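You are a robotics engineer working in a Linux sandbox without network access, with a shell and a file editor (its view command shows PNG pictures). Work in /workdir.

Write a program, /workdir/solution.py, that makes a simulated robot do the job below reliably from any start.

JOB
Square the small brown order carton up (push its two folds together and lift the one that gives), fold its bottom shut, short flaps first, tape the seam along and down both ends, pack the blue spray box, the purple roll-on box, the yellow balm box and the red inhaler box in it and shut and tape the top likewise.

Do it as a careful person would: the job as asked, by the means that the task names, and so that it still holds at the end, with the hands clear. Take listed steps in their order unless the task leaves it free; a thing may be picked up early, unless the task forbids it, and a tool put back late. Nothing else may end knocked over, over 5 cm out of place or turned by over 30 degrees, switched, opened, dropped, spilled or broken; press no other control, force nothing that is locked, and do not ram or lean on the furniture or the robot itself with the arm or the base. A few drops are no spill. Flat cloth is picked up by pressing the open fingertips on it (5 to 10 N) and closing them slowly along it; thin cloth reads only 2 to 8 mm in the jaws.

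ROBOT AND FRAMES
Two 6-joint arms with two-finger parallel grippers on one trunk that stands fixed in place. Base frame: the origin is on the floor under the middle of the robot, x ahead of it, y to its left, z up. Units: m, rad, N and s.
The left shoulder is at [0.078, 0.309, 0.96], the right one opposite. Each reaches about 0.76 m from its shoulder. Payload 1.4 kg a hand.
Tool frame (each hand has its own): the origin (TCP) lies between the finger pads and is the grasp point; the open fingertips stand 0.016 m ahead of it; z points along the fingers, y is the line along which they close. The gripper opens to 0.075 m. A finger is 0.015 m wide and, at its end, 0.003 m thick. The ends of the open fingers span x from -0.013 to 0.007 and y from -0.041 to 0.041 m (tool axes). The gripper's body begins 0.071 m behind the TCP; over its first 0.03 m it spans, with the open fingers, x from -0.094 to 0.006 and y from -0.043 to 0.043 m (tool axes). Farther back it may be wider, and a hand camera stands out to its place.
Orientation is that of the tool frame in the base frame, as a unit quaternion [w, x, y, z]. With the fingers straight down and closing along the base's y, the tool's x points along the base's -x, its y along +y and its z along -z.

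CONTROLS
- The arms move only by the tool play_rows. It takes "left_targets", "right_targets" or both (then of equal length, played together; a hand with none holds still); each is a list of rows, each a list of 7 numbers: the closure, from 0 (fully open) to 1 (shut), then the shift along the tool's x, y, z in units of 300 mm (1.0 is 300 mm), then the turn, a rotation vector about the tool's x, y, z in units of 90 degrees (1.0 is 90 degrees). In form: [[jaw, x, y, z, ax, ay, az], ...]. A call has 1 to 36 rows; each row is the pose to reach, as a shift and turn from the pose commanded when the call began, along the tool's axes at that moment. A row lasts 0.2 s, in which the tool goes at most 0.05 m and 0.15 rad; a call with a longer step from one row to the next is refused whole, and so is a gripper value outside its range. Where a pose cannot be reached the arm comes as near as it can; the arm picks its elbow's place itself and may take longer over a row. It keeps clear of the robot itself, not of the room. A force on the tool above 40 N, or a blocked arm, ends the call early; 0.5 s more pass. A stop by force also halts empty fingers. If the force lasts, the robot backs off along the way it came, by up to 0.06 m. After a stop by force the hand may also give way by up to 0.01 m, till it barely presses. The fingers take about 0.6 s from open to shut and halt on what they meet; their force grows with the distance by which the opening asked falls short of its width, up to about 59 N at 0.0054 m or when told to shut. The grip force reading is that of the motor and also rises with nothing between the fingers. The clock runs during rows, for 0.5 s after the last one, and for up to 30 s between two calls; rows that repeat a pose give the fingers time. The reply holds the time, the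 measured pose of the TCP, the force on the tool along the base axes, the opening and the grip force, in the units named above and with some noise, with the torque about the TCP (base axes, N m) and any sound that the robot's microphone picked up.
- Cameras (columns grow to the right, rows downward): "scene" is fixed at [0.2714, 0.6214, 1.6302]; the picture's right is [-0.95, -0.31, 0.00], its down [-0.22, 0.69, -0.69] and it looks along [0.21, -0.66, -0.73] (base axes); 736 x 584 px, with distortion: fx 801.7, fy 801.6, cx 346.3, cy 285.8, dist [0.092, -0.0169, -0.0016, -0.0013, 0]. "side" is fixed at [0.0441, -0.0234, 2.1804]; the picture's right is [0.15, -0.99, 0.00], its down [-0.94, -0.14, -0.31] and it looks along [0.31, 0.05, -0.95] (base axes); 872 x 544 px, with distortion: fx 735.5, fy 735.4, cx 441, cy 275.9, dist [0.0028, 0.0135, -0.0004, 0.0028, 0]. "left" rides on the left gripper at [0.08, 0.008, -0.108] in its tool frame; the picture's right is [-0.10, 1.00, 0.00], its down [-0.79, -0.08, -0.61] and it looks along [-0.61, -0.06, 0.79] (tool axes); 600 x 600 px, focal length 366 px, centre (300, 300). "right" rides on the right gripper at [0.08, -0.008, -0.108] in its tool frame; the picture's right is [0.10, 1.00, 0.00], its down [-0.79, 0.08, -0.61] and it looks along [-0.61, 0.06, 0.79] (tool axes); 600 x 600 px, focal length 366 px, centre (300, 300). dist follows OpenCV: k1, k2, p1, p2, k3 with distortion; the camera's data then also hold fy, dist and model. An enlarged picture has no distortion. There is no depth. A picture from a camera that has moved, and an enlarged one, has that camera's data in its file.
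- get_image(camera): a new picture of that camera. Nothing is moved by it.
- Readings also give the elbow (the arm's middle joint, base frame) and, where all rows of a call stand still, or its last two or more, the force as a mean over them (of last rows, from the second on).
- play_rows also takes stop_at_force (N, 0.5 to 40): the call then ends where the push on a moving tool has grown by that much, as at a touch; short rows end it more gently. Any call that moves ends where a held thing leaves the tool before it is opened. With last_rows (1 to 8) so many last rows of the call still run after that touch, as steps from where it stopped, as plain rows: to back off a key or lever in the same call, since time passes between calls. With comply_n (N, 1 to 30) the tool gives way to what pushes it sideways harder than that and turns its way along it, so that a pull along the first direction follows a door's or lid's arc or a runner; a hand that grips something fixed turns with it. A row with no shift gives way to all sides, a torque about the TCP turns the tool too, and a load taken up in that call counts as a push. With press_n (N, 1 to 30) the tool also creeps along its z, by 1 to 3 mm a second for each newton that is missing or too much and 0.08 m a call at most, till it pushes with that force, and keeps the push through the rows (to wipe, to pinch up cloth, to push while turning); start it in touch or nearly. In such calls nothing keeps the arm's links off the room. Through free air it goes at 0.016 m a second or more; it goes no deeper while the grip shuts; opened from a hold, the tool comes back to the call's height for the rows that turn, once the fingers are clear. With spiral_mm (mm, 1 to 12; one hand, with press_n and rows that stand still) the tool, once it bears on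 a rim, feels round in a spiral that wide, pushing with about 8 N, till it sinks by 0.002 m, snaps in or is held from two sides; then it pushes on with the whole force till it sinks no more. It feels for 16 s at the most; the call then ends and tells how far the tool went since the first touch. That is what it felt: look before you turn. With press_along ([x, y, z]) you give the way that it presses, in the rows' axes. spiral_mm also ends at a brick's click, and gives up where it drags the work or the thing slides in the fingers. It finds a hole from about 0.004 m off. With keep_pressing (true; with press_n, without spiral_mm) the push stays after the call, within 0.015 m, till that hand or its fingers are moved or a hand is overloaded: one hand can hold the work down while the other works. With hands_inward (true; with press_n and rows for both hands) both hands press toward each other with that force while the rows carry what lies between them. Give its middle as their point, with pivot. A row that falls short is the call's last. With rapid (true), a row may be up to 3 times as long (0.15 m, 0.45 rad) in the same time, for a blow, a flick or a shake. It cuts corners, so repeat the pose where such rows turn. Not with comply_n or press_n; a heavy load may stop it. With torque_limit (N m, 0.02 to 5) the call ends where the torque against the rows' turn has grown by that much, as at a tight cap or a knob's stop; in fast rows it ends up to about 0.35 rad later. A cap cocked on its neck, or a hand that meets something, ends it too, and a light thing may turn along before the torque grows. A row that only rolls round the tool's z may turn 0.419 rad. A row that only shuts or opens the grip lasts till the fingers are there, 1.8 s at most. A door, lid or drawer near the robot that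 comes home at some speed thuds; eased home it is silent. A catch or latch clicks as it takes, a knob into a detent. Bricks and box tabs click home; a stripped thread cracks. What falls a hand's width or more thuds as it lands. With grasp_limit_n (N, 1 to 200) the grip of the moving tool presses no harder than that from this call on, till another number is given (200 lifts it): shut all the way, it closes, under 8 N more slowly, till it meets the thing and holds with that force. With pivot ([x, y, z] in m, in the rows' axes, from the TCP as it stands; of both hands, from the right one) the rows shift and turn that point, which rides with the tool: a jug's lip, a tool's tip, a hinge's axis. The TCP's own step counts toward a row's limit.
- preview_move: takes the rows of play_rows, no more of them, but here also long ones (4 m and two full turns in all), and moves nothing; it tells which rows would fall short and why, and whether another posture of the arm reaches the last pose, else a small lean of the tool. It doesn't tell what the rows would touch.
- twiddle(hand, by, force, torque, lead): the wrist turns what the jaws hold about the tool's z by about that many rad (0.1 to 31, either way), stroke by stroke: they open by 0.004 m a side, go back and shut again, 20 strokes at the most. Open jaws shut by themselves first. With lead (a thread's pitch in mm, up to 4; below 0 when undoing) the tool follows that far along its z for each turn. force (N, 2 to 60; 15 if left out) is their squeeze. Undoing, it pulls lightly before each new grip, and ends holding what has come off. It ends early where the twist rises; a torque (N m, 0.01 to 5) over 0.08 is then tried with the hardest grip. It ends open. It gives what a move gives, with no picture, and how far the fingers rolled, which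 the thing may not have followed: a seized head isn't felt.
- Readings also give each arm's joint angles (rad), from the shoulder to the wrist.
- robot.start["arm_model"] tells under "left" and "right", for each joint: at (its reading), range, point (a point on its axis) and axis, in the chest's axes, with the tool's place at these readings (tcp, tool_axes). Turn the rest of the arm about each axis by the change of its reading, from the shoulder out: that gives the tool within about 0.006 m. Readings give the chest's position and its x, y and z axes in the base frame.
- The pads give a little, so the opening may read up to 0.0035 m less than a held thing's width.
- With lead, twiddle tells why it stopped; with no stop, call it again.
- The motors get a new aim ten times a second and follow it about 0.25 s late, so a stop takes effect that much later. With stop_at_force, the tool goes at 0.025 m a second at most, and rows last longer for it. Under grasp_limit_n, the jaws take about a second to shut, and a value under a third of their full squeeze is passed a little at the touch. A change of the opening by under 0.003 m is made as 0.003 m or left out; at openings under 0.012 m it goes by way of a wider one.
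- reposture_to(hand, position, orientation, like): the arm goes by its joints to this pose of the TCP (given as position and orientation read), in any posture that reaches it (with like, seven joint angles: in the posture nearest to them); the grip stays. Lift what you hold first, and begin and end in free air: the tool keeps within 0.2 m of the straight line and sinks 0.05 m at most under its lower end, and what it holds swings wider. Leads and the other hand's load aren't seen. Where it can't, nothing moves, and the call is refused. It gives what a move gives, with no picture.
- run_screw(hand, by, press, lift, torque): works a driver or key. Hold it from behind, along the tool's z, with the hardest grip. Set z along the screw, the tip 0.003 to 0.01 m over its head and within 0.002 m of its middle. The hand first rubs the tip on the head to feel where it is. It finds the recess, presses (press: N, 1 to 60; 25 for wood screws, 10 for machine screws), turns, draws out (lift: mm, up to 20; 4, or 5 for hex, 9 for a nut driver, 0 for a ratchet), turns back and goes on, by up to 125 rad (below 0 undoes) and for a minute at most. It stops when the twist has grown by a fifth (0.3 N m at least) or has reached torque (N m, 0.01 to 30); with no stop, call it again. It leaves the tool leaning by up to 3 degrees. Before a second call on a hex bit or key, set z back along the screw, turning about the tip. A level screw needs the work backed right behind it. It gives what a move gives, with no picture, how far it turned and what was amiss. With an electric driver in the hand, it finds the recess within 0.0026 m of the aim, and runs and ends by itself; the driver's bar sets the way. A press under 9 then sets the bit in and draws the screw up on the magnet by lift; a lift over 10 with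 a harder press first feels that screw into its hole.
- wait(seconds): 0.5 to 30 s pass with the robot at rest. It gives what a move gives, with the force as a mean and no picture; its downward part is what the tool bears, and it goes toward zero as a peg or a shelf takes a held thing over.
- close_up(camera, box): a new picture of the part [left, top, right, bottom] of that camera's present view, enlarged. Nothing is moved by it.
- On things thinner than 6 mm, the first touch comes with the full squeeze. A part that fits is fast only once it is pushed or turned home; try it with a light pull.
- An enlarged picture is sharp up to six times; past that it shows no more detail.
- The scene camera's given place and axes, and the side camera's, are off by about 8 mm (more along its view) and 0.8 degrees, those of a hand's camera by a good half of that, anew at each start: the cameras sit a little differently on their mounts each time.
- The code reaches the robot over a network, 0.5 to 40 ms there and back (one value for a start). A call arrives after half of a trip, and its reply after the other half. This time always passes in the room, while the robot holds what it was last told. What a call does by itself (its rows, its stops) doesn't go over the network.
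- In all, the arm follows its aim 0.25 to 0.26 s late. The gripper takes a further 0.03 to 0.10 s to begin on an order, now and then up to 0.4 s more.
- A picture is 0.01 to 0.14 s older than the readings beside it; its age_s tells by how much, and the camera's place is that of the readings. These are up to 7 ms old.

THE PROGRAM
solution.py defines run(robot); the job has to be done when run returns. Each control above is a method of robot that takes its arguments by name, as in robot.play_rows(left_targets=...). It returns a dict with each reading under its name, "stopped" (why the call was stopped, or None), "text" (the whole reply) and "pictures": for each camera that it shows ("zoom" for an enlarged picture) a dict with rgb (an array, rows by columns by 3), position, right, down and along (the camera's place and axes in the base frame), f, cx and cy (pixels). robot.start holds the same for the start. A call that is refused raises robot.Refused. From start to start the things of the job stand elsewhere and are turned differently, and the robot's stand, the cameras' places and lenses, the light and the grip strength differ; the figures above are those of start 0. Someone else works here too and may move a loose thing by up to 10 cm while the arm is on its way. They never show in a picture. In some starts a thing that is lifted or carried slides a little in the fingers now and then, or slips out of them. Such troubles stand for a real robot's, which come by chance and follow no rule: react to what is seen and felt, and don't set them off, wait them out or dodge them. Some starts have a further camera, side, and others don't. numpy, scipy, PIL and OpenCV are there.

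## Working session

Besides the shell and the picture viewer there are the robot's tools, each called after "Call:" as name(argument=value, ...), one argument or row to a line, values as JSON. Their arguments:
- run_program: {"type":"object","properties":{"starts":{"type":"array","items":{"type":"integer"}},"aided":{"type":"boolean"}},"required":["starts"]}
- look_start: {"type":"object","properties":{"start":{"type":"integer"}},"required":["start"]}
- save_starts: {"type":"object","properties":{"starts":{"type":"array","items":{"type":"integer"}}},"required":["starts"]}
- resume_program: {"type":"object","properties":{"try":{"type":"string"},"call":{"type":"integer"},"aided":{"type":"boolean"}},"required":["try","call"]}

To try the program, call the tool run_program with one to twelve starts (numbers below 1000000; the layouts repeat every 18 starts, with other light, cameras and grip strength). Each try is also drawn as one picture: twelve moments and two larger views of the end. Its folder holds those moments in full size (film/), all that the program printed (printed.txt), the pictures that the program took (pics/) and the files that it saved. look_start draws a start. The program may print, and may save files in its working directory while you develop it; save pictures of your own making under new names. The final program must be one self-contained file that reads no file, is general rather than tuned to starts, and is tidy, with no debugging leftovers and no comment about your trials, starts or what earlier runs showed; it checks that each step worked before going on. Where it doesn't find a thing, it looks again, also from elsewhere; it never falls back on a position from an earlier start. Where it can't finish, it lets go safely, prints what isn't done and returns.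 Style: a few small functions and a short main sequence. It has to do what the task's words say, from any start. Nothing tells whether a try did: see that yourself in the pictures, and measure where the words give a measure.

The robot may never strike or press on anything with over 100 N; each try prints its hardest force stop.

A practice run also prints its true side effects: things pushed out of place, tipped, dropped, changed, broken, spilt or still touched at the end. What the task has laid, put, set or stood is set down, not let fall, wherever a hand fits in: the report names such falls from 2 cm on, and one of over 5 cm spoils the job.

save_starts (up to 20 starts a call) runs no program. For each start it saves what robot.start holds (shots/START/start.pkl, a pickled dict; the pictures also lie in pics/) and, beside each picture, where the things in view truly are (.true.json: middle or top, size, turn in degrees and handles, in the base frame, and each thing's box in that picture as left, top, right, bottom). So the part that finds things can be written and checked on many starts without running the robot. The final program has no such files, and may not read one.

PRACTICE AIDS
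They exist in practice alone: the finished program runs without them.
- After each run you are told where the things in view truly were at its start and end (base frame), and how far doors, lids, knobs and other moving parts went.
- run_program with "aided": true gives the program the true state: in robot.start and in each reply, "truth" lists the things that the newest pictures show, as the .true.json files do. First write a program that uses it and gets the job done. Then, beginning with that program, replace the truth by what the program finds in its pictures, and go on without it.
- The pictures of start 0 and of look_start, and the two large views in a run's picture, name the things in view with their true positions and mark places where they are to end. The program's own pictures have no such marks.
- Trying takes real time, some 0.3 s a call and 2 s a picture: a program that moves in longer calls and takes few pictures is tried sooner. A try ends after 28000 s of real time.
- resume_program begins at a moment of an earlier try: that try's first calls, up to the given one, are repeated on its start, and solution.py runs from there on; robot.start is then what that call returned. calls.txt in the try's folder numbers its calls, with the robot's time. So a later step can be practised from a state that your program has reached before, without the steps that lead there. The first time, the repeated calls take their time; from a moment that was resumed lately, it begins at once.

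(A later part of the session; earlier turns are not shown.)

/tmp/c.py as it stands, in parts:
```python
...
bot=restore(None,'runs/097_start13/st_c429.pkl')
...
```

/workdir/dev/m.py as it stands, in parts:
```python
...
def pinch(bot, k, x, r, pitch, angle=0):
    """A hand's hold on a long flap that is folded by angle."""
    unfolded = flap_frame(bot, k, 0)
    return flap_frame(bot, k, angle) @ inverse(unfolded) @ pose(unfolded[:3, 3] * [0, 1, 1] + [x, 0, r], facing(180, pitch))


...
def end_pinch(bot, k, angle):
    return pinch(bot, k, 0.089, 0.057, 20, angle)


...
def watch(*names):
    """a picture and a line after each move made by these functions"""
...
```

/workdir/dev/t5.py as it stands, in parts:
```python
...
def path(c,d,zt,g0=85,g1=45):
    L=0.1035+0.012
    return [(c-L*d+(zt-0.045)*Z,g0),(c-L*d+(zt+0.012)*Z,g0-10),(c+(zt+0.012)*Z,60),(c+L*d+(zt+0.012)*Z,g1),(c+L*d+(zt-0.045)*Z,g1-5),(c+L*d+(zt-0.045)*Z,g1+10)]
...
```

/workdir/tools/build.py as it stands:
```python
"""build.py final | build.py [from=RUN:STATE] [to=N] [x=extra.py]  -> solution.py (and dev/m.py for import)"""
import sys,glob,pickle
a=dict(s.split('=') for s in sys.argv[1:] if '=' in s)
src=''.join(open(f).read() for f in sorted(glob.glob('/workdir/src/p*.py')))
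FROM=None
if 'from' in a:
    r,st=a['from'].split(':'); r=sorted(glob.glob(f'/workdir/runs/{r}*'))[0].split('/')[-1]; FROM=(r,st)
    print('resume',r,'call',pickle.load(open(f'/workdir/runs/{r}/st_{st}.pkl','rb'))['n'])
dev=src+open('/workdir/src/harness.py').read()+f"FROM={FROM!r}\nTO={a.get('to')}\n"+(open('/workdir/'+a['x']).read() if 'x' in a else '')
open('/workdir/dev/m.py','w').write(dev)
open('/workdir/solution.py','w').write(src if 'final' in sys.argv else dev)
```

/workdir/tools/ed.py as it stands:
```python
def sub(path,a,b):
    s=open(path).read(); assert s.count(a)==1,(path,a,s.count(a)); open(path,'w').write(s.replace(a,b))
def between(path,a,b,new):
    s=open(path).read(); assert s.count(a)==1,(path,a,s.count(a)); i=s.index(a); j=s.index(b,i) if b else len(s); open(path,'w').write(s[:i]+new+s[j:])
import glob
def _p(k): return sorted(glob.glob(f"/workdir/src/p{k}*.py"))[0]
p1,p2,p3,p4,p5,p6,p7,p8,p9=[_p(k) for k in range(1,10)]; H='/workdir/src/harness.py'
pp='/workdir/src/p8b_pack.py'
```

```bash
cd /workdir && cat src/harness.py; cat tools/dryall.sh; ls x/
```

```text
# ======================= development harness =======================
import pickle, time, traceback, sys, os
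np.set_printoptions(precision=3, suppress=True, linewidth=200)
TR, NOW, SEEN = {}, {}, []
class Spy:
    def __init__(s, robot, n=0): s.r, s.n, s.start, s.Refused = robot, n, robot.start, robot.Refused; s.note(robot.start)
    def note(s, r):
        if r.get('truth'):
            NOW.clear(); NOW.update({t['name'].replace('small brown order ', '').replace('carton ', ''): t for t in r['truth']}); TR.update(NOW)
    def __getattr__(s, name):
        def f(**kw):
            r = getattr(s.r, name)(**kw); s.n += 1; s.note(r)
            extra = [l[:150] for l in r['text'].split('\n') if name in ('play_rows', 'wait') and not l.startswith(('t:', 'left_', 'right_', 'chest', 'stops so far', 'left joints allow', 'right joints allow', 'truth', 'heard: rip'))]
            if extra: print('   NOTE', s.n, extra)
            return r
        return f
def lite(v):
    v = pickle.loads(pickle.dumps(vars(v))); v['masks'] = {}; v['rgb'] = v['rgb'].clip(0, 255).round().astype(np.uint8); return v
def unlite(d):
    v = View.__new__(View); vars(v).update(d); v.rgb = v.rgb.astype(np.float32); return v
def dump(bot, name, quiet=False, **kw):
    d = {k: v for k, v in vars(bot).items() if k not in ('robot', 'readings', 'arms', 'left', 'right', 'fixed')}
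    pickle.dump(dict(bot=d, arms=[{k: v for k, v in vars(a).items() if k != 'bot'} for a in bot.arms], fixed={k: lite(v) for k, v in bot.fixed.items()}, n=bot.robot.n, tr=TR, kw=kw,
                     readings={k: v for k, v in bot.readings.items() if k not in ('pictures', 'truth')}), open(f'st_{name}.pkl', 'wb'))
    if not quiet: print('== state', name, 'call', bot.robot.n, 't=%.0f' % bot.readings['t'])
def restore(robot, path):
    d = pickle.load(open(path, 'rb')); bot = Bot.__new__(Bot); vars(bot).update(d['bot']); TR.update(d['tr']); bot.robot = Spy(robot, d['n']) if robot else None; bot.readings = d['readings']
    bot.arms = bot.left, bot.right = Arm.__new__(Arm), Arm.__new__(Arm)
    for a, s in zip(bot.arms, d['arms']): vars(a).update({'held': None, **s}); a.bot = bot
    bot.fixed = {k: unlite(v) for k, v in d['fixed'].items()}; bot.kw = d['kw']
    for k, v in dict(squeezes={}, lying=True, upright=False, packed=[], seams=int(d['bot'].get('upright', 0))).items(): vars(bot).setdefault(k, v)
    if 'grip' in vars(bot): bot.right.grip = bot.grip
    return bot
def overlay(view, shape, place=None, col=(255, 0, 0), im=None):
    im = view.rgb[..., ::-1].clip(0, 255).astype(np.uint8).copy() if im is None else im
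    for p in outline(shape, view, view.place if place is None else place, None, 0.004)[2]: cv2.circle(im, (int(round(p[0])), int(round(p[1]))), 1, col, -1)
    return im
def flaps():
    c = NOW.get('carton', {})
    return 'T %s yaw %s tilt %s ' % (c.get('centre'), c.get('yaw'), c.get('tilt')) + ' '.join('%s%.0f' % (''.join(w[0] for w in k.split()), v['now']) for k, v in sorted(NOW.items()) if 'now' in v and abs(v['now']) > 2.5 and k != 'back wall')
def show(bot, tag='', arms=None):
    print(bot.robot.n, tag, ' | '.join('%s e%s%s F%s op%.1f' % (a.name[0], (d[:3] * 1000).round(0), np.degrees(d[3:]).round(0), a.reading('contact_force').round(0), a.reading('opening') * 1000) for a in arms or bot.arms for d in [difference(a.goal, a.place)]).replace('. ', ' ').replace('.]', ']').replace('  ', ' '))
def snap(bot, tag, target, radius=0.18, save=True):
    views = bot.look_fixed(np.asarray(target), radius); show(bot, tag); print('     ', flaps())
    if save:
        for v in views: cv2.imwrite(f'my_{bot.robot.n:04d}_{tag}_{v.camera}.jpg', v.rgb[..., ::-1].clip(0, 255).astype(np.uint8))
_view = Bot.view
def _logged(self, *a):
    v = _view(self, *a); SEEN.append(v); v.n = self.robot.n; v.truth = dict(NOW); del SEEN[:-40]; return v
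Bot.view = _logged
def keep_views(name, count):
    pickle.dump([lite(v) for v in SEEN[-count:]], open(f'views_{name}.pkl', 'wb'))
AFTER = {}
def where(): return ' '.join(f'{f.name}:{f.lineno}' for f in traceback.extract_tb(sys.exc_info()[2]) if f.name not in ('h', 'g', 'check', 'noted', 'move'))
def noting(step):
    def noted(bot):
        try: step(bot)
        except Exception: print('!! call', bot.robot.n, where()); keep_views('c%d' % bot.robot.n, 6); dump(bot, 'c%d' % bot.robot.n, quiet=True); raise
    return noted
free_hands, take_stock = noting(free_hands), noting(take_stock)
TRIES = 3
def run(robot):
    global BOT
    first = 0
    if FROM: bot = restore(robot, '/workdir/runs/%s/st_%s.pkl' % FROM); first = int(FROM[1]) if FROM[1].isdigit() else len(STEPS)
    else: bot = Bot(Spy(robot))
    BOT = bot
    try:
        for k, (name, step) in list(enumerate(STEPS))[first:TO]:
            t, c = time.time(), time.process_time(); check(attempt(bot, noting(step), TRIES), 'gave up')
            if step.__name__ in AFTER: AFTER[step.__name__](bot)
            dump(bot, str(k + 1), quiet=True); print('== %d %s: call %d t=%.0f real %.0f cpu %.0f' % (k + 1, name, bot.robot.n, bot.readings['t'], time.time() - t, time.process_time() - c))
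        if 'extra' in globals(): extra(bot)
        elif k == len(STEPS) - 1: free_hands(bot)
    except Exception:
        print('FAILED at call', bot.robot.n, where(), repr(sys.exc_info()[1])[:300]); keep_views('fail', 10); dump(bot, 'fail')
def _cal(bot):
    k = TR.get('carton')
    if k: print('  carton err', (bot.places['carton'] - np.r_[(np.array(k['centre']) + 0.075 * way(k['yaw']))[:2], k['yaw']]) * [1000, 1000, 1])
    print('  fixed', list(bot.fixed), 'offs', *[np.degrees(a.offsets).round(1) for a in bot.arms])
def truth_errors(bot):
    for name, t in TR.items():
        key = 'gun' if name == 'red tape gun' else name.split()[0]
        if key in bot.places and ('box' in name or key in ('gun', 'leaflet')):
            e = bot.places[key] - np.r_[t['centre'][:2], t['yaw']]; print('  %s[%.0f %.0f %.0f]' % (key, e[0] * 1000, e[1] * 1000, wrap(e[2], 90)), '' if key not in bot.flat or bot.flat[key] == (t['centre'][2] < 0.77) else 'WRONG-FLAT', end='')
    print()
def _sur(bot):
    keep_views('survey', 8); print('  table', spot_of(bot.table), bot.table_size); truth_errors(bot)
def _cal0(bot): keep_views('cal',20); _cal(bot)
AFTER.update(calibrate=_cal0, survey=_sur)

def logged(name):
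    f = globals()[name]
    def g(bot, *a, **k):
        t = time.time(); r = f(bot, *a, **k); c = next((x for x in a if isinstance(x, str)), None)
        print(' ', bot.robot.n, name, *[x.name for x in a if isinstance(x, Arm)], c, c and bot.places[c], c and 'flat' * bot.flat[c], '%.0fs' % (time.time() - t)); dump(bot, 'c%d' % bot.robot.n, quiet=True); return r
    globals()[name] = g
for _n in ('carry_box', 'slide_box', 'tumble'): logged(_n)
AFTER.update(shift_carton_aside=_cal, store_boxes=truth_errors)

def after(name, f):
    g = globals()[name]
    def h(*a, **k):
        r = g(*a, **k); f(*a, **k); return r
    h.__name__ = name; globals()[name] = h
def _ly(bot, *a):
    k = NOW.get('carton') or TR.get('carton'); w = NOW.get('left wall') or NOW.get('right wall') or {}
    if k: print('  %d lying: fold %.1f (true %s) err' % (bot.robot.n, bot.fold, w.get('now')), ((spot_of(front_wall(bot)) - np.r_[k['centre'][:2], k['yaw']]) * [1000, 1000, 1]).round(0), 'at', bot.places['carton'])
after('track_lying_carton', _ly)

def true_carton():
    w = [NOW.get(k) for k in ('carton', 'back wall')]
    if all(w): return np.r_[np.mean([k['centre'] for k in w], 0)[:2], w[0]['yaw']]
def _st(bot, *a, **k):
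    t = true_carton()
    print('  %d carton' % bot.robot.n, bot.places['carton'], 'fold %.0f' % bot.fold, bot.flaps.round(0), t is not None and 'err %s' % (np.r_[(bot.places['carton'] - t)[:2] * 1000, wrap(bot.places['carton'][2] - t[2], 180)].round(0)), flaps().split('tilt')[1], 'q %.2f' % LASTFIT[0].quality, LASTFIT[0].hits)
after('track_carton', _st)
LASTFIT = [None]
after('accept_carton', lambda bot, fit: LASTFIT.__setitem__(0, fit))

def watch(*names):
    """a picture and a line after each move made by these functions"""
    mv = Bot.move
    def move(bot, *a, **k):
        mv(bot, *a, **k); st = [f for f in traceback.extract_stack() if f.name in names]
        if st:
            tag = '%s_%d' % (st[-1].name[:12], st[-1].lineno); whole = bot.fixed['scene']; c = whole.project(np.r_[bot.places['carton'][:2], 0.88]); h = np.array([190, 150]); c = np.clip(c, h, np.array(whole.rgb.shape[1::-1]) - h)
            p = bot.robot.close_up(camera='scene', box=np.r_[c - h, c + h].astype(int).tolist())['pictures']['zoom']; cv2.imwrite(f'my_{bot.robot.n:04d}_{tag}.jpg', p['rgb'][..., ::-1])
            t = true_carton(); e = '' if t is None else (np.r_[((t - bot.places['carton']) * [1, 1, 0] @ turn(Z, bot.places['carton'][2]))[:2] * 1000, wrap(t[2] - bot.places['carton'][2], 180)].round(0))
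            R = turn(Z, bot.places['carton'][2])
            print(('%d %s ' % (bot.robot.n, tag) + ' '.join('%s%s' % (x.name[0], ((at(x.place, x.push[1]) - at(x.goal, x.push[1])) @ R * 1000).round(0)) for x in bot.arms if x in a[0] or x.busy) + ' c%s' % (e,) + flaps().split('tilt')[1] + (true_roller(bot) + felt(bot).split('res')[0] if len(bot.right.cargo) == len(GUN_BALLS) else '')).replace('. ', ' ').replace('.]', ']').replace('  ', ' ').replace('[ ', '[').replace('-0 ', '0 '))
    Bot.move = move

def true_roller(bot):
    t = NOW.get('red tape gun'); K = standing_pose(bot)
    if not t: return ''
    c, h = at(inverse(K), t['centre']), at(inverse(K), t['handles'][0]); e = h - c
    g = np.arctan2(e[2], e[0]) + np.radians(10.9); side = e[1] / np.linalg.norm(e)
    p = c + 0.1415 * np.array([-np.cos(g), -side, -np.sin(g)]) + 0.0505 * np.array([np.sin(g), 0, -np.cos(g)])
    own = at(inverse(K) @ bot.right.place @ inverse(bot.right.grip), ROLLER)
    return ' roller true%s own%s g%.0f' % (((p - CREST * Z) * 1000).round(0), ((own - CREST * Z) * 1000).round(0), np.degrees(g))
def _gauge(bot):
    d = difference(WORK_GRIP, bot.right.grip); print('  %d gauge' % bot.robot.n, (d[:3] * 1000).round(0), np.degrees(d[3:]).round(1), true_roller(bot))
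after('gauge_gun', _gauge)
def _gun(bot, *a):
    t = NOW.get('red tape gun')
    if t: print('  %d gun at' % bot.robot.n, bot.places['gun'], 'err', ((bot.places['gun'] - np.r_[t['centre'][:2], t['yaw']]) * [1000, 1000, 1]).round(0))
after('track_gun', _gun)
def mark(name): after(name, lambda bot, *a, **k: dump(bot, 'c%d' % bot.robot.n))
def felt(bot):
    """force on the roller (carton frame) from the joints' deflection, and what it leaves unexplained"""
    a = bot.right; q = a.joints; K = standing_pose(bot); T = a.place; R = T[:3, :3]; J = a.jacobian(q)
    own = Arm.__new__(Arm); vars(own).update(vars(a)); own.foot = np.eye(4)
    told = own.solve(a.command)[0]; tau = (told - np.delete(a.reading('joint angles'), 2) + DROOP - a.lead) * STIFFNESS
    f, p = a.weight; tau = tau - J.T @ np.r_[f, np.cross(R @ p, f)]
    r = R @ at(inverse(bot.right.grip), ROLLER); A = np.column_stack([J.T @ np.r_[e, np.cross(r, e)] for e in K[:3, :3].T]); w = 1 / (FRICTION * STIFFNESS)
    F = np.linalg.lstsq(A * w[:, None], tau * w, rcond=None)[0]
    G = inverse(K) @ T @ inverse(bot.right.grip)
    return ' F%s res%s tilt%.0f trim%s' % (F.round(1), ((tau - A @ F) * w).round(0), np.degrees(np.arctan2(-G[2, 0], -G[0, 0])), (a.trim * 100).round(0))
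def felt_tip(a, R0=np.eye(3)):
    """force that a hand puts on its push point, from the joints' deflection"""
    q = a.joints; T = a.place; R = T[:3, :3]; J = a.jacobian(q)
    own = Arm.__new__(Arm); vars(own).update(vars(a)); own.foot = np.eye(4)
    tau = (own.solve(a.command)[0] - np.delete(a.reading('joint angles'), 2) + DROOP - a.lead) * STIFFNESS
    f, p = a.weight; tau = tau - J.T @ np.r_[f, np.cross(R @ p, f)]
    r = R @ a.push[1]; A = np.column_stack([J.T @ np.r_[e, np.cross(r, e)] for e in R0.T]); w = 1 / (FRICTION * STIFFNESS)
    return np.linalg.lstsq(A * w[:, None], tau * w, rcond=None)[0].round(1)
def true_frame(bot):
    bot.robot.get_image(camera='scene'); w = dict(NOW)
    loc = {'carton': (0, 1), 'back wall': (0, -1), 'left wall': (1, 0), 'right wall': (-1, 0)}
    if 'side' in bot.fixed and sum(k in w for k in loc) < 3: bot.robot.get_image(camera='side'); w.update(NOW)
    have = [k for k in loc if k in w]
    if len(have) < 3: return None
    P = np.array([w[k]['centre'] for k in have]); Q = np.array([[loc[k][0] * 0.10175, loc[k][1] * 0.07675, 0] for k in have])
    R = Rotation.align_vectors(P - P.mean(0), Q - Q.mean(0))[0].as_matrix()
    return pose(P.mean(0) - R @ Q.mean(0), R)
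def short(s): return s.replace('. ', ' ').replace('.]', ']').replace('   ', ' ').replace('  ', ' ').replace('[ ', '[').replace('-0 ', '0 ')
def report(bot, tag):
    K = true_frame(bot)
    if K is None: print(bot.robot.n, tag, 'no frame'); return
    print(short('%d %s roll%.0f yaw%.0f z%.0f ' % (bot.robot.n, tag, np.degrees(np.arctan2(K[2, 1], K[2, 2])), heading_of(K[:3, 0]), 1000 * (K[2, 3] - TABLE)) + ' '.join('%s%s F%s' % (a.name[0], (at(inverse(K) @ a.place, TIP) * 1000).round(0), felt_tip(a, turn(Z, heading_of(K[:3, 0])))) for a in bot.arms)))

_tc, CONTRASTS = tape_contrast, []
def tape_contrast(view, T):
    CONTRASTS.append(_tc(view, T)); return CONTRASTS[-1]
_ct = check_tape
def check_tape(bot):
    CONTRASTS.clear(); dump(bot, 'c%d' % bot.robot.n, quiet=True)
    try: _ct(bot)
    finally:
        if CONTRASTS: print('  %d tape' % bot.robot.n, len(CONTRASTS) // 11, (np.reshape(CONTRASTS, (-1, 11)).max(0) * 100).astype(int))
        for v in SEEN[-2 - len(bot.fixed):][:2]: cv2.imwrite('my_tape%d_%s.jpg' % (bot.seams, v.camera), v.rgb[..., ::-1].clip(0, 255).astype(np.uint8))
def _fc(bot): print('  %d found carton' % bot.robot.n, bot.places['carton'], 'lying' * bot.lying, 'fold %.0f' % bot.fold, bot.flaps.round(0), flaps())
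after('find_carton', _fc)
mark('lay_tape'); mark('fold_flaps'); mark('lower_box')
#!/bin/bash
# dry-run layouts (default all), short report
cd /workdir; L=${@:-0 1 2 3 4 5 6 7 8 9 10 11 12 13 14 15 16 17}
for n in $L; do echo $n; done | xargs -P 2 -I{} sh -c 'OMP_NUM_THREADS=1 OPENBLAS_NUM_THREADS=1 timeout 550 python3 tools/dry.py {} > /tmp/dry{}.txt 2>&1'
for n in $L; do echo "$n: $(cat /tmp/dry$n.txt | grep -v '^== state' | tr -d "'\n" | cut -c1-${W:-260})"; done
a.py
b.py
c.py
t.py
```

```bash
cd /workdir && python3 - <<'E'
import sys; sys.path.insert(0,'tools')
from ed import *
sub(p7,"return pinch(bot, k, 0.089, 0.057, 20, angle)","return pinch(bot, k, 0.089, 0.057, 26 if bot.upright else 20, angle)")
E
python3 tools/build.py && time W=500 tools/dryall.sh 8 16 0 5; cat x/c.py; cat tools/dry.py | head -80
```

```text
8: t=1583 calls=650 hands/play:1376=-4 trunkL/slip_off^:2061=-1 gunR/pick_gun:2167=-1 gunR/pick_gun^:2167=-1 trunkL/roll_long_flap^:2051=0 links-30/approach:1870=4 redR/feel_table:1716=4 redR/push_folds:1737=4
16: t=1515 calls=628 trunkL/slip_off^:2061=2
0: t=1556 calls=640 leafletL/pick_box:1517=-1 trunkL/slip_off^:2061=3
5: t=1581 calls=655 hands/play:1376=-3 trunkL/slip_off^:2061=2
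watch('press_far_flap','slip_off','roll_long_flap','press_near_flap')
def extra(bot):
    press_far_flap(bot); press_near_flap(bot)
"""dry.py START [V=1]: perfect kinematics, no physics; fits return their guess"""
import sys,pickle,os,io,contextlib,json,glob; sys.path.insert(0,'/workdir/dev')
import m; from m import *
class Mock:
    class Refused(Exception): pass
    def __init__(s,n):
        s.start=pickle.load(open(f'/workdir/shots/{n}/start.pkl','rb')); s.t=0; s.calls=0; s.worst={}; s.bot=None; s.limit=0
        s.ideal=Bot(s); s.T={a:a.command for a in s.ideal.arms}; s.op={a:0.075 for a in s.T}
        if m.FROM:
            b=restore(None,'/workdir/runs/%s/st_%s.pkl'%m.FROM); s.T={a:c.command for a,c in zip(s.ideal.arms,b.arms)}
    def read(s):
        r=dict(t=s.t,stopped=None,text='t: 0'); s.calls+=1
        for a,c in zip(s.ideal.arms,s.bot.arms):
            q=c.aim-c.offsets+BACKLASH*c.lead/FRICTION; x,y,z,w=Rotation.from_matrix(s.T[a][:3,:3]).as_quat(); h=a.name
            r.update({h+'_position':s.T[a][:3,3],h+'_orientation':[w,x,y,z],h+'_joint angles':np.insert(q,2,0),h+'_contact_force':[0,0,0],h+'_opening':s.op[a] or (0.034 if s.limit==30 else 0.021 if s.limit==200 else 0.004),h+'_gripper_force':0})
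        return r
    def play_rows(s,**kw):
        n=0; s.limit=kw.get('grasp_limit_n',s.limit)
        for a in s.ideal.arms:
            T0=s.T[a]
            for r in kw.get(a.name+'_targets',[]):
                T=T0@pose(np.array(r[1:4])*0.3,rotation(np.array(r[4:7])*np.pi/2)); assert steps_between(s.T[a],T,0.05,8.59)<=1; assert 0<=r[0]<=1; s.T[a]=T; s.op[a]=0.075*(1-r[0]); n=len(kw[a.name+'_targets'])
        s.t+=0.2*n+0.5; return s.read()
    def get_image(s,camera): return {'pictures':{camera:s.start['pictures'][camera]},'text':'','stopped':None}
    def close_up(s,camera,box): return {'pictures':{'zoom':s.start['pictures'].get(camera,s.start['pictures']['scene'])},'text':'','stopped':None}
    def wait(s,seconds): s.t+=seconds; return s.read()
class FakeFit:
    def teach(s): pass
    def __init__(s,bot,model,guess,spread,views,colours,reach=0.02,others=None,**kw):
        model(np.array(guess,float)); s.x=np.array(guess,float); s.places=[v.place for v in views]; s.covariance=np.eye(len(guess)+6*len(views))*1e-6; s.doubt=np.zeros(len(guess)); s.support=200; s.hits=s.totals=[100]*len(views); s.shift=np.zeros(48); s.quality=0.9; s.pixel=[0.001]*len(views); s.views=views; s.model=model
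def from_truth(n):
    import lay; t=lay.truth(n)
    def survey(bot):
        bot.table=on_table([0.325+lay.OFF[n][0],-0.165+lay.OFF[n][1],0]) if n in lay.OFF else on_table([0.183,-0.135,-45]); bot.table_size=size=np.array([0.52,0.985])
        bot.places['leaflet']=table_spot(bot,0.413,0.285,0); bot.places['gun']=table_spot(bot,0.224,-0.356,10)
        bot.obstacles={'table':blocks((bot.table@pose([0.26,0,-0.1]),(0.53,2.5,0.2))),'leaflet':joined([leaflet_shape(bot.places['leaflet']),block_on_table(bot.places['leaflet'],LEAFLET[:2]+(0.02,))]),'wall':blocks((bot.table@pose(0.62*X),(0.2,2.5,2))),'gun':gun_bulk(on_table(bot.places['gun'],GUN_LEVEL))}
        k=t['carton']; put_flat_carton(bot,np.r_[(np.array(k['centre'])+0.075*way(k['yaw']))[:2],k['yaw']])
        for name,b in t.items():
            if name.endswith('box') and name.split()[0] in BOXES: put_box(bot,name.split()[0],np.r_[b['centre'][:2],b['yaw']],b['centre'][2]<0.77)
        rest(*bot.arms)
    m.find_gun=lambda *a: None; m._tc=lambda *a: 1; View.share=lambda *a: (1,1); m.TRIES=1
    m.STEPS[:2]=[('-',lambda b:None),('-',survey)]; m.AFTER.clear()
if __name__=='__main__':
    if not m.FROM: from_truth(int(sys.argv[1]))
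    if os.environ.get('AT'):
        m.FROM=('../../tmp/mock/'+sys.argv[1],os.environ['AT'])
    m.find_gun=lambda *a: None; m._tc=lambda *a: 1; View.share=lambda *a: (1,1); m.TRIES=1
    mock=Mock(int(sys.argv[1])); d='/tmp/mock/'+sys.argv[1]; os.makedirs(d,exist_ok=True); os.chdir(d); m.Fit=FakeFit
    send=Bot.send
    def s2(self,*a,**k): mock.bot=self; return send(self,*a,**k)
    Bot.send=s2
    order=Arm.order; SKIP=('send','move','f','travel','move_by','press','run','settle','set_jaws','attempt','<listcomp>','<dictcomp>','h','g','push_flaps','o2','rest','squeeze')
    def o2(self,q):
        B=self.balls(q); other=self.bot.left if self.side>0 else self.bot.right; n=len(B)-len(self.cargo); big=B[:n][B[:n,3]>0.009]; ob=self.bot.obstacles; h=self.name[0].upper()
        vs=[('arms',gap_to_balls(B,other.balls(other.aim))),('trunk'+h,gap_to_shape(B,TRUNK)),('room'+h,self.solve(self.tool(q))[1]/4)]
        vs+=[(k+h,gap_to_shape(np.r_[big,B[n:]] if k!='table' else big,ob[k])) for k in ob if k not in('carton','unknown')]
        T=order(self,q); self.told=self.solve(T)[0]; C=self.balls(self.told)[:n]; D=other.balls(getattr(other,'told',other.aim))[:len(other.balls(other.aim))-len(other.cargo)]
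        vs+=[('links-30',min(gap_to_balls(C[:16],D),gap_to_balls(C,D[:16]))-0.03),('hands',gap_to_balls(C[16:],D[16:])+0.01)]
        for key,v in vs:
            if v<0.004 and not (key=='links-30' and any(f.name=='lay_tape' for f in traceback.extract_stack())):
                st=[f for f in traceback.extract_stack() if f.filename.endswith('m.py') and f.name not in SKIP][-1]; key=(key,st.name+'^'*self.bot.upright)
                if v<mock.worst.get(key,(9,))[0]: mock.worst[key]=(float(v),st.lineno)
        return T
    Arm.order=o2
    if os.environ.get('LAX'): m.check=lambda c,w: c or print('CHECK',w)
    out=io.StringIO()
    with contextlib.redirect_stdout(out): m.run(mock)
    o=out.getvalue(); print(o if os.environ.get('V') else o[o.index('!!' if '!!' in o else 'FAILED'):] if 'FAILED' in o else '\n'.join(l for l in o.split('\n') if l.startswith('CHECK')))
    print('t=%.0f calls=%d'%(mock.t,mock.calls),' '.join('%s/%s:%d=%.0f'%(*k,v[1],v[0]*1000) for k,v in sorted(mock.worst.items(),key=lambda kv:kv[1])))
real	1m15.995s
user	2m16.774s
sys	0m8.868s
```

```bash
cd /workdir && python3 - <<'E'
import sys; sys.path.insert(0,'tools')
from ed import *
sub(p7,"26 if bot.upright else 20","28 if bot.upright else 20")
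E
cat > x/c.py <<'E'
watch('play','squeeze')
E
python3 tools/build.py from=103_start16:6 x=x/c.py
```

```text
resume 103_start16 call 326
```

Call:
resume_program(
  try="103_start16",
  call=326,
  aided=true,
)

```text
start 16: the program ran to its end; ended at 1407 s after 666 calls; force stops 0; side effects: none; picture: runs/107_start16/film.png
truly, at the start (base frame, m): small brown order carton middle [0.402, -0.193, 0.742], turned -59.0 degrees; blue spray box middle [0.403, 0.229, 0.757], turned 178.0 degrees; small brown order carton inside top [0.362, -0.217, 0.818], turned -59.0 degrees; purple roll-on box middle [0.448, 0.133, 0.781], turned 2.0 degrees; yellow balm box middle [0.383, 0.072, 0.781], turned 5.0 degrees; red inhaler box middle [0.389, -0.009, 0.781], turned -2.0 degrees; small brown order carton left bottom flap middle [0.314, -0.216, 0.748], turned to 0.0 degrees (shut 90.0, open 0.0); small brown order carton front bottom flap middle [0.324, -0.24, 0.742], turned to 0.0 degrees (shut 90.0, open 0.0); small brown order carton left wall middle [0.389, -0.172, 0.748], turned to 2.0 degrees (shut 90.0, open 0.0); small brown order carton back bottom flap middle [0.4, -0.369, 0.751], turned to 0.0 degrees (shut 90.0, open 0.0); small brown order carton left top flap middle [0.465, -0.127, 0.748], turned to 0.0 degrees (shut 90.0, open 0.0); small brown order carton back wall middle [0.479, -0.322, 0.751], turned to 178.0 degrees (shut 90.0, open 0.0); small brown order carton front top flap middle [0.481, -0.147, 0.742], turned to 0.0 degrees (shut 90.0, open 0.0); small brown order carton right bottom flap middle [0.416, -0.388, 0.744], turned to -0.0 degrees (shut 90.0, open 0.0); small brown order carton back top flap middle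 [0.557, -0.276, 0.751], turned to 0.0 degrees (shut 90.0, open 0.0); brown gift tray middle [0.55, 0.45, 0.755], turned -90.0 degrees
truly, at the end (base frame, m): small brown order carton middle [0.476, -0.126, 0.795], turned -51.0 degrees; blue spray box middle [0.439, -0.195, 0.788], turned 41.0 degrees; small brown order carton inside top [0.417, -0.174, 0.748], turned -51.0 degrees; purple roll-on box middle [0.469, -0.23, 0.788], turned 39.0 degrees; yellow balm box middle [0.372, -0.119, 0.788], turned 39.0 degrees; red inhaler box middle [0.401, -0.152, 0.788], turned 38.0 degrees; red tape gun middle [0.499, -0.573, 0.769], turned 10.0 degrees
truly, parts that move: small brown order carton left bottom flap turns from 90 (shut) to 0 (open) degrees: 0 at the start, 0 to 107 on the way, 89.7 at the end; small brown order carton front bottom flap turns from 90 (shut) to 0 (open) degrees: 0 at the start, 0 to 90.3 on the way, 90 at the end; small brown order carton left wall turns from 90 (shut) to 0 (open) degrees: 2 at the start, 2 to 91.5 on the way, 88.6 at the end; small brown order carton back bottom flap turns from 90 (shut) to 0 (open) degrees: 0 at the start, -1 to 90.3 on the way, 90 at the end; small brown order carton left top flap turns from 90 (shut) to 0 (open) degrees: 0 at the start, 0 to 100.2 on the way, 90 at the end; small brown order carton back wall turns from 90 (shut) to 0 (open) degrees: 178 at the start, 88.5 to 178 on the way, 91.4 at the end; small brown order carton front top flap turns from 90 (shut) to 0 (open) degrees: 0 at the start, -2 to 90.3 on the way, 90.3 at the end; small brown order carton right bottom flap turns from 90 (shut) to 0 (open) degrees: -0 at the start, -0 to 96.8 on the way, 89.7 at the end
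.398  -0.131 128.039] fold 91 [-0.  0.  0.  0.] err [-1.  4.  0.]  90 bbf90 fbf90 lbf90 lw89 rw89 q 0.74 [128, 173, 66]
== state c627 call 627 t=921
  651 carry_box right purple [ 0.437 -0.353 16.478]  17s
  656 carton [  0.398  -0.131 128.007] fold 91 [ 0. -0.  0. -0.] err [-2.  4.  0.]  90 bbf90 fbf90 lbf90 lw89 rw89 q 0.81 [72, 81, 152]
  671 carton [  0.418  -0.17  128.352] fold 91 [-0. -0. -0. -0.] err [-1.  4.  0.]  90 bbf90 fbf90 lbf90 lw89 rw89 q 0.73 [152, 59, 153]
  686 carton [  0.417  -0.17  128.277] fold 91 [-0. -0.  0. -0.] err [-2.  4.  0.]  90 bbf90 fbf90 lw89 rbf90 rw89 q 0.79 [139, 194, 143]
== state c698 call 698 t=1010
  723 carry_box right red [ 0.516 -0.364 16.237]  19s
  740 carton [  0.417  -0.17  128.292] fold 91 [-0. -0.  0.  0.] err [-2.  4.  0.]  90 bbf90 lbf90 lw89 rbf90 rw89 q 0.85 [160, 189, 123]
== state c755 call 755 t=1072
  777 carry_box right blue [  0.516  -0.365 197.048]  15s
  794 carton [  0.417  -0.17  128.357] fold 91 [-0. -0.  0. -0.] err [-2.  4.  0.]  90 bbf90 fbf90 lw89 rbf90 rw89 q 0.85 [182, 190, 141]
== state c809 call 809 t=1132
== 9 pack the boxes: call 811 t=1133 real 196 cpu 19
  817 carton [  0.417  -0.17  128.293] fold 91 [-0. -0.  0. -0.] err [-2.  4.  0.]  90 bbf90 lbf90 lw89 rbf90 rw89 q 0.88 [50, 91, 190, 176]
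  838 carton [  0.418  -0.17  128.236] fold 91 [-0. 95. -0. 95.] err [-1.  4.  0.]  90 bbf90 lbf90 ltf94 lw89 rbf90 rtf93 rw89 q 0.83 [101, 164, 96]
   NOTE 854 ["left hand out of reach, approached as far as the arm can: row 1 (row 1: the arm can't take that pose from this posture; short by 0.0 m and 0.052 rad)"]
  862 carton [  0.416  -0.172 129.075] fold 91 [ 90.  95. -10.  94.] err [-2.  4.  0.]  90 bbf90 btf-10 fbf90 ftf90 ltf90 lw89 rbf90 rtf90 rw89 q 0.92 [97, 171, 118]
== state c881 call 881 t=1241
  885 gun at [ 0.406 -0.551 27.354] err [-3.  3.  0.]
  899 carton [  0.416  -0.172 129.058] fold 92 [90. 95. 91. 94.] err [-2.  4.  0.]  90 bbf90 btf90 fbf90 ftf90 lbf90 ltf90 lw89 rtf90 q 0.89 [108, 157, 106]
  903 gauge [-0. -0. -4.] [ 0.9 -1.3 -0.2]  roller true[-151.    2.   17.] own[-148.    2.   16.] g85
== state c942 call 942 t=1337
   NOTE 943 ['heard: snap']
  953 gun at [ 0.408 -0.554 27.991] err [-2.  3.  1.]
  959 tape 4 [29 29 29 29 30 31 32 24 23 33 33]
== 10 shut and tape its top: call 959 t=1363 real 172 cpu 8
  964 gun at [ 0.408 -0.554 28.121] err [-2.  3.  1.]
  984 gun at [ 0.498 -0.57  11.511] err [-1.  3.  2.]
== 11 put the tape gun back: call 984 t=1396 real 17 cpu 2
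```

View /workdir/runs/107_start16/film.png

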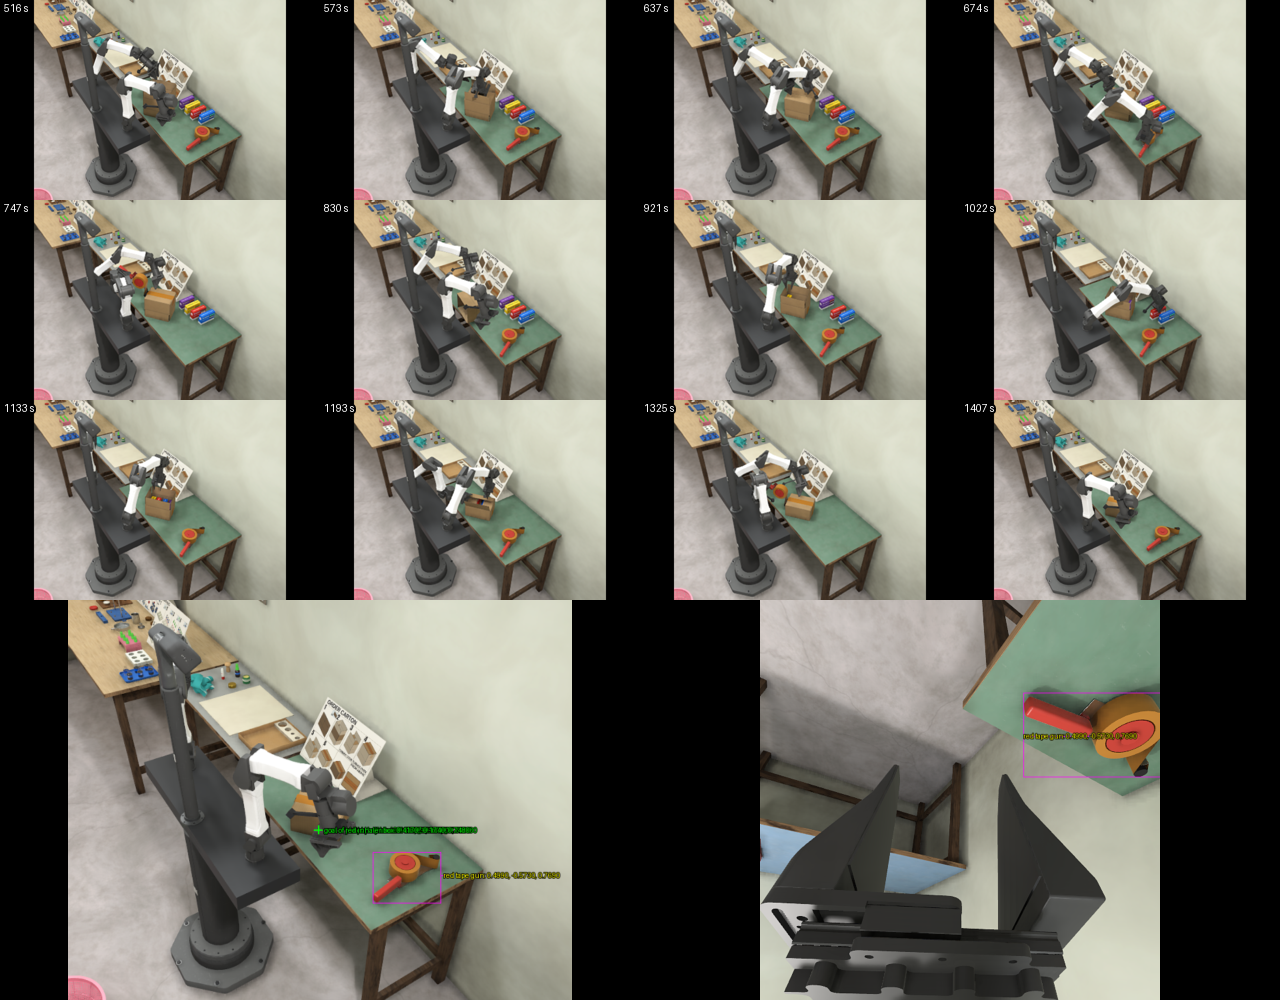

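```bash
cd /workdir; head -60 runs/107_start16/printed.txt | cut -c1-200
```

```text
  332 carton [  0.412  -0.167 128.372] fold 84 [-0. -0. -0. -0.] err [-0.  4.  0.]  90 lw84 rw84 q 0.68 [102, 171, 179, 94]
  344 carton [  0.417  -0.175 128.286] fold 91 [-1. -0. -0. -0.] err [-0.  4.  0.]  90 lw92 rw92 q 0.66 [101, 115, 166, 122]
  350 carton [  0.416  -0.175 128.229] fold 92 [-1. -0. -0. -0.] err [-1.  4.  0.]  90 lw92 rw92 q 0.76 [50, 104, 179, 225]
  371 carton [  0.41   -0.18  129.297] fold 89 [ 5. 99. -9. 93.] err [3. 7. 1.]  88 ftf5 lbf97 lw90 rbf96 rw90 q 0.57 [38, 156, 89]
  394 carton [  0.409  -0.18  128.579] fold 89 [90. 99. -0. 87.] err [-1.  4. -0.]  90 bbf90 btf3 lbf90 lw88 rbf90 rw88 q 0.74 [96, 142, 147]
== state c415 call 415 t=640
  419 gun at [ 0.497 -0.568 11.073] err [-2.  3.  1.]
  439 gun at [ 0.397 -0.548 28.335] err [-2.  3.  1.]
  443 gun at [ 0.397 -0.549 27.985] err [-2.  2.  1.]
  457 carton [  0.409  -0.18  128.458] fold 89 [90. 99. 90. 87.] err [-2.  4. -1.]  90 bbf90 fbf90 lbf90 lw89 rbf90 rw89 q 0.84 [108, 155, 112]
  461 gauge [ 2. -0. -1.] [ 1.  -0.5 -0.7]  roller true[-152.    0.   20.] own[-150.    1.   20.] g84
== state c499 call 499 t=762
   NOTE 500 ['heard: snap']
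  509 gun at [ 0.406 -0.551 27.753] err [-3.  3.  1.]
  515 tape 4 [31 31 31 31 30 30 31 27 27 27 27]
== 7 shut and tape its bottom: call 515 t=785 real 170 cpu 11
  519 carton [  0.414  -0.182 131.756] fold 89 [87. 90. 88. 90.] err [-1.  3. -0.]  90 bbf90 fbf90 lbf90 lw89 rbf90 rw89 q 0.79 [147, 121, 60, 160]
  526 carton [  0.414  -0.182 131.843] fold 89 [88. 90. 89. 90.] False  90 bbf90 fbf90 lbf90 lw89 rbf90 rw89 q 0.76 [133, 104, 58, 134]
530 play_1372 l[2 -2 -1] r[3 3 -3] c[-3 1 0] 90 bbf90 fbf90 lbf90 lw89 rbf90 rw89
535 play_1374 l[-1 0 6] r[-2 1 -1] c[-3 1 0] 90 bbf90 fbf90 lbf90 lw89 rbf90 rw89
537 squeeze_1367 l[-2 2 8] r[3 1 -2] c[-4 2 0] 90 bbf90 fbf90 lbf90 lw89 rbf90 rw89
539 squeeze_1367 l[-4 1 -1] r[0 -4 4] c[-7 -6 -3] 107 bbf90 fbf90 lbf90 lw89 rbf90 rw89
541 squeeze_1367 l[-3 -2 -2] r[3 -2 1] c[8 37 -14] 174 bbf90 fbf90 lbf90 lw89 rbf90 rw89
543 squeeze_1367 l[-4 -1 5] r[3 -2 0] c[28 21 -34] 166 bbf90 fbf90 lbf90 lw89 rbf90 rw89
545 squeeze_1367 l[-3 -1 4] r[2 -4 3] c[42 -3 -51] 167 bbf90 fbf90 lbf90 lw89 rbf90 rw89
547 squeeze_1367 l[0 1 6] r[4 -3 3] c[32 -11 -50] 178 bbf90 fbf90 lbf90 lw89 rbf90 rw89
549 squeeze_1367 l[0 1 6] r[2 -4 5] c[32 -10 -50] 179 bbf90 fbf90 lbf90 lw89 rbf90 rw89
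551 squeeze_1367 l[1 -2 2] r[1 -1 1] c[31 -9 -50] 180 bbf90 fbf90 lbf90 lw89 rbf90 rw89
553 play_1378 l[-3 -2 -3] r[-2 -3 1] c[31 -9 -50] 180 bbf90 fbf90 lbf90 lw89 rbf90 rw89
  557 lying: fold 91.3 (true 88.6) err [-1.  1.  0.] at [  0.399  -0.149 -97.836]
  562 lying: fold 91.2 (true 88.6) err [-2.  1.  0.] at [  0.398  -0.149 -97.926]
  574 carton [  0.398  -0.131 128.046] fold 91 [-0. -0.  0. -0.] err [-1.  4.  0.]  90 bbf90 fbf90 lbf90 lw89 rw89 q 0.77 [59, 81, 150]
== 8 turn it over: call 574 t=853 real 57 cpu 6
  598 carry_box right yellow [ 0.413 -0.374 13.174]  21s
  615 carton [  0.398  -0.131 128.039] fold 91 [-0.  0.  0.  0.] err [-1.  4.  0.]  90 bbf90 fbf90 lbf90 lw89 rw89 q 0.74 [128, 173, 66]
== state c627 call 627 t=921
  651 carry_box right purple [ 0.437 -0.353 16.478]  17s
  656 carton [  0.398  -0.131 128.007] fold 91 [ 0. -0.  0. -0.] err [-2.  4.  0.]  90 bbf90 fbf90 lbf90 lw89 rw89 q 0.81 [72, 81, 152]
  671 carton [  0.418  -0.17  128.352] fold 91 [-0. -0. -0. -0.] err [-1.  4.  0.]  90 bbf90 fbf90 lbf90 lw89 rw89 q 0.73 [152, 59, 153]
  686 carton [  0.417  -0.17  128.277] fold 91 [-0. -0.  0. -0.] err [-2.  4.  0.]  90 bbf90 fbf90 lw89 rbf90 rw89 q 0.79 [139, 194, 143]
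== state c698 call 698 t=1010
  723 carry_box right red [ 0.516 -0.364 16.237]  19s
  740 carton [  0.417  -0.17  128.292] fold 91 [-0. -0.  0.  0.] err [-2.  4.  0.]  90 bbf90 lbf90 lw89 rbf90 rw89 q 0.85 [160, 189, 123]
== state c755 call 755 t=1072
  777 carry_box right blue [  0.516  -0.365 197.048]  15s
  794 carton [  0.417  -0.17  128.357] fold 91 [-0. -0.  0. -0.] err [-2.  4.  0.]  90 bbf90 fbf90 lw89 rbf90 rw89 q 0.85 [182, 190, 141]
== state c809 call 809 t=1132
== 9 pack the boxes: call 811 t=1133 real 196 cpu 19
  817 carton [  0.417  -0.17  128.293] fold 91 [-0. -0.  0. -0.] err [-2.  4.  0.]  90 bbf90 lbf90 lw89 rbf90 rw89 q 0.88 [50, 91, 190, 176]
  838 carton [  0.418  -0.17  128.236] fold 91 [-0. 95. -0. 95.] err [-1.  4.  0.]  90 bbf90 lbf90 ltf94 lw89 rbf90 rtf93 rw89 q 0.83 [101, 164, 96]
   NOTE 854 ["left hand out of reach, approached as far as the arm can: row 1 (row 1: the arm can't take that pose from this posture; short by 0.0 m and 0.052 rad)"]
  862 carton [  0.416  -0.172 129.075] fold 91 [ 90.  95. -10.  94.] err [-2.  4.  0.]  90 bbf90 btf-10 fbf90 ftf90 ltf90 lw89 rbf90 rtf90 rw89 q 0.92 [97, 171, 118]
== state c881 call 881 t=1241
  885 gun at [ 0.406 -0.551 27.354] err [-3.  3.  0.]
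  899 carton [  0.416  -0.172 129.058] fold 92 [90. 95. 91. 94.] err [-2.  4.  0.]  90 bbf90 btf90 fbf90 ftf90 lbf90 ltf90 lw89 rtf90 q 0.89 [108, 157, 106]
  903 gauge [-0. -0. -4.] [ 0.9 -1.3 -0.2]  roller true[-151.    2.   17.] own[-148.    2.   16.] g85
== state c942 call 942 t=1337
   NOTE 943 ['heard: snap']
  953 gun at [ 0.408 -0.554 27.991] err [-2.  3.  1.]
  959 tape 4 [29 29 29 29 30 31 32 24 23 33 33]
```

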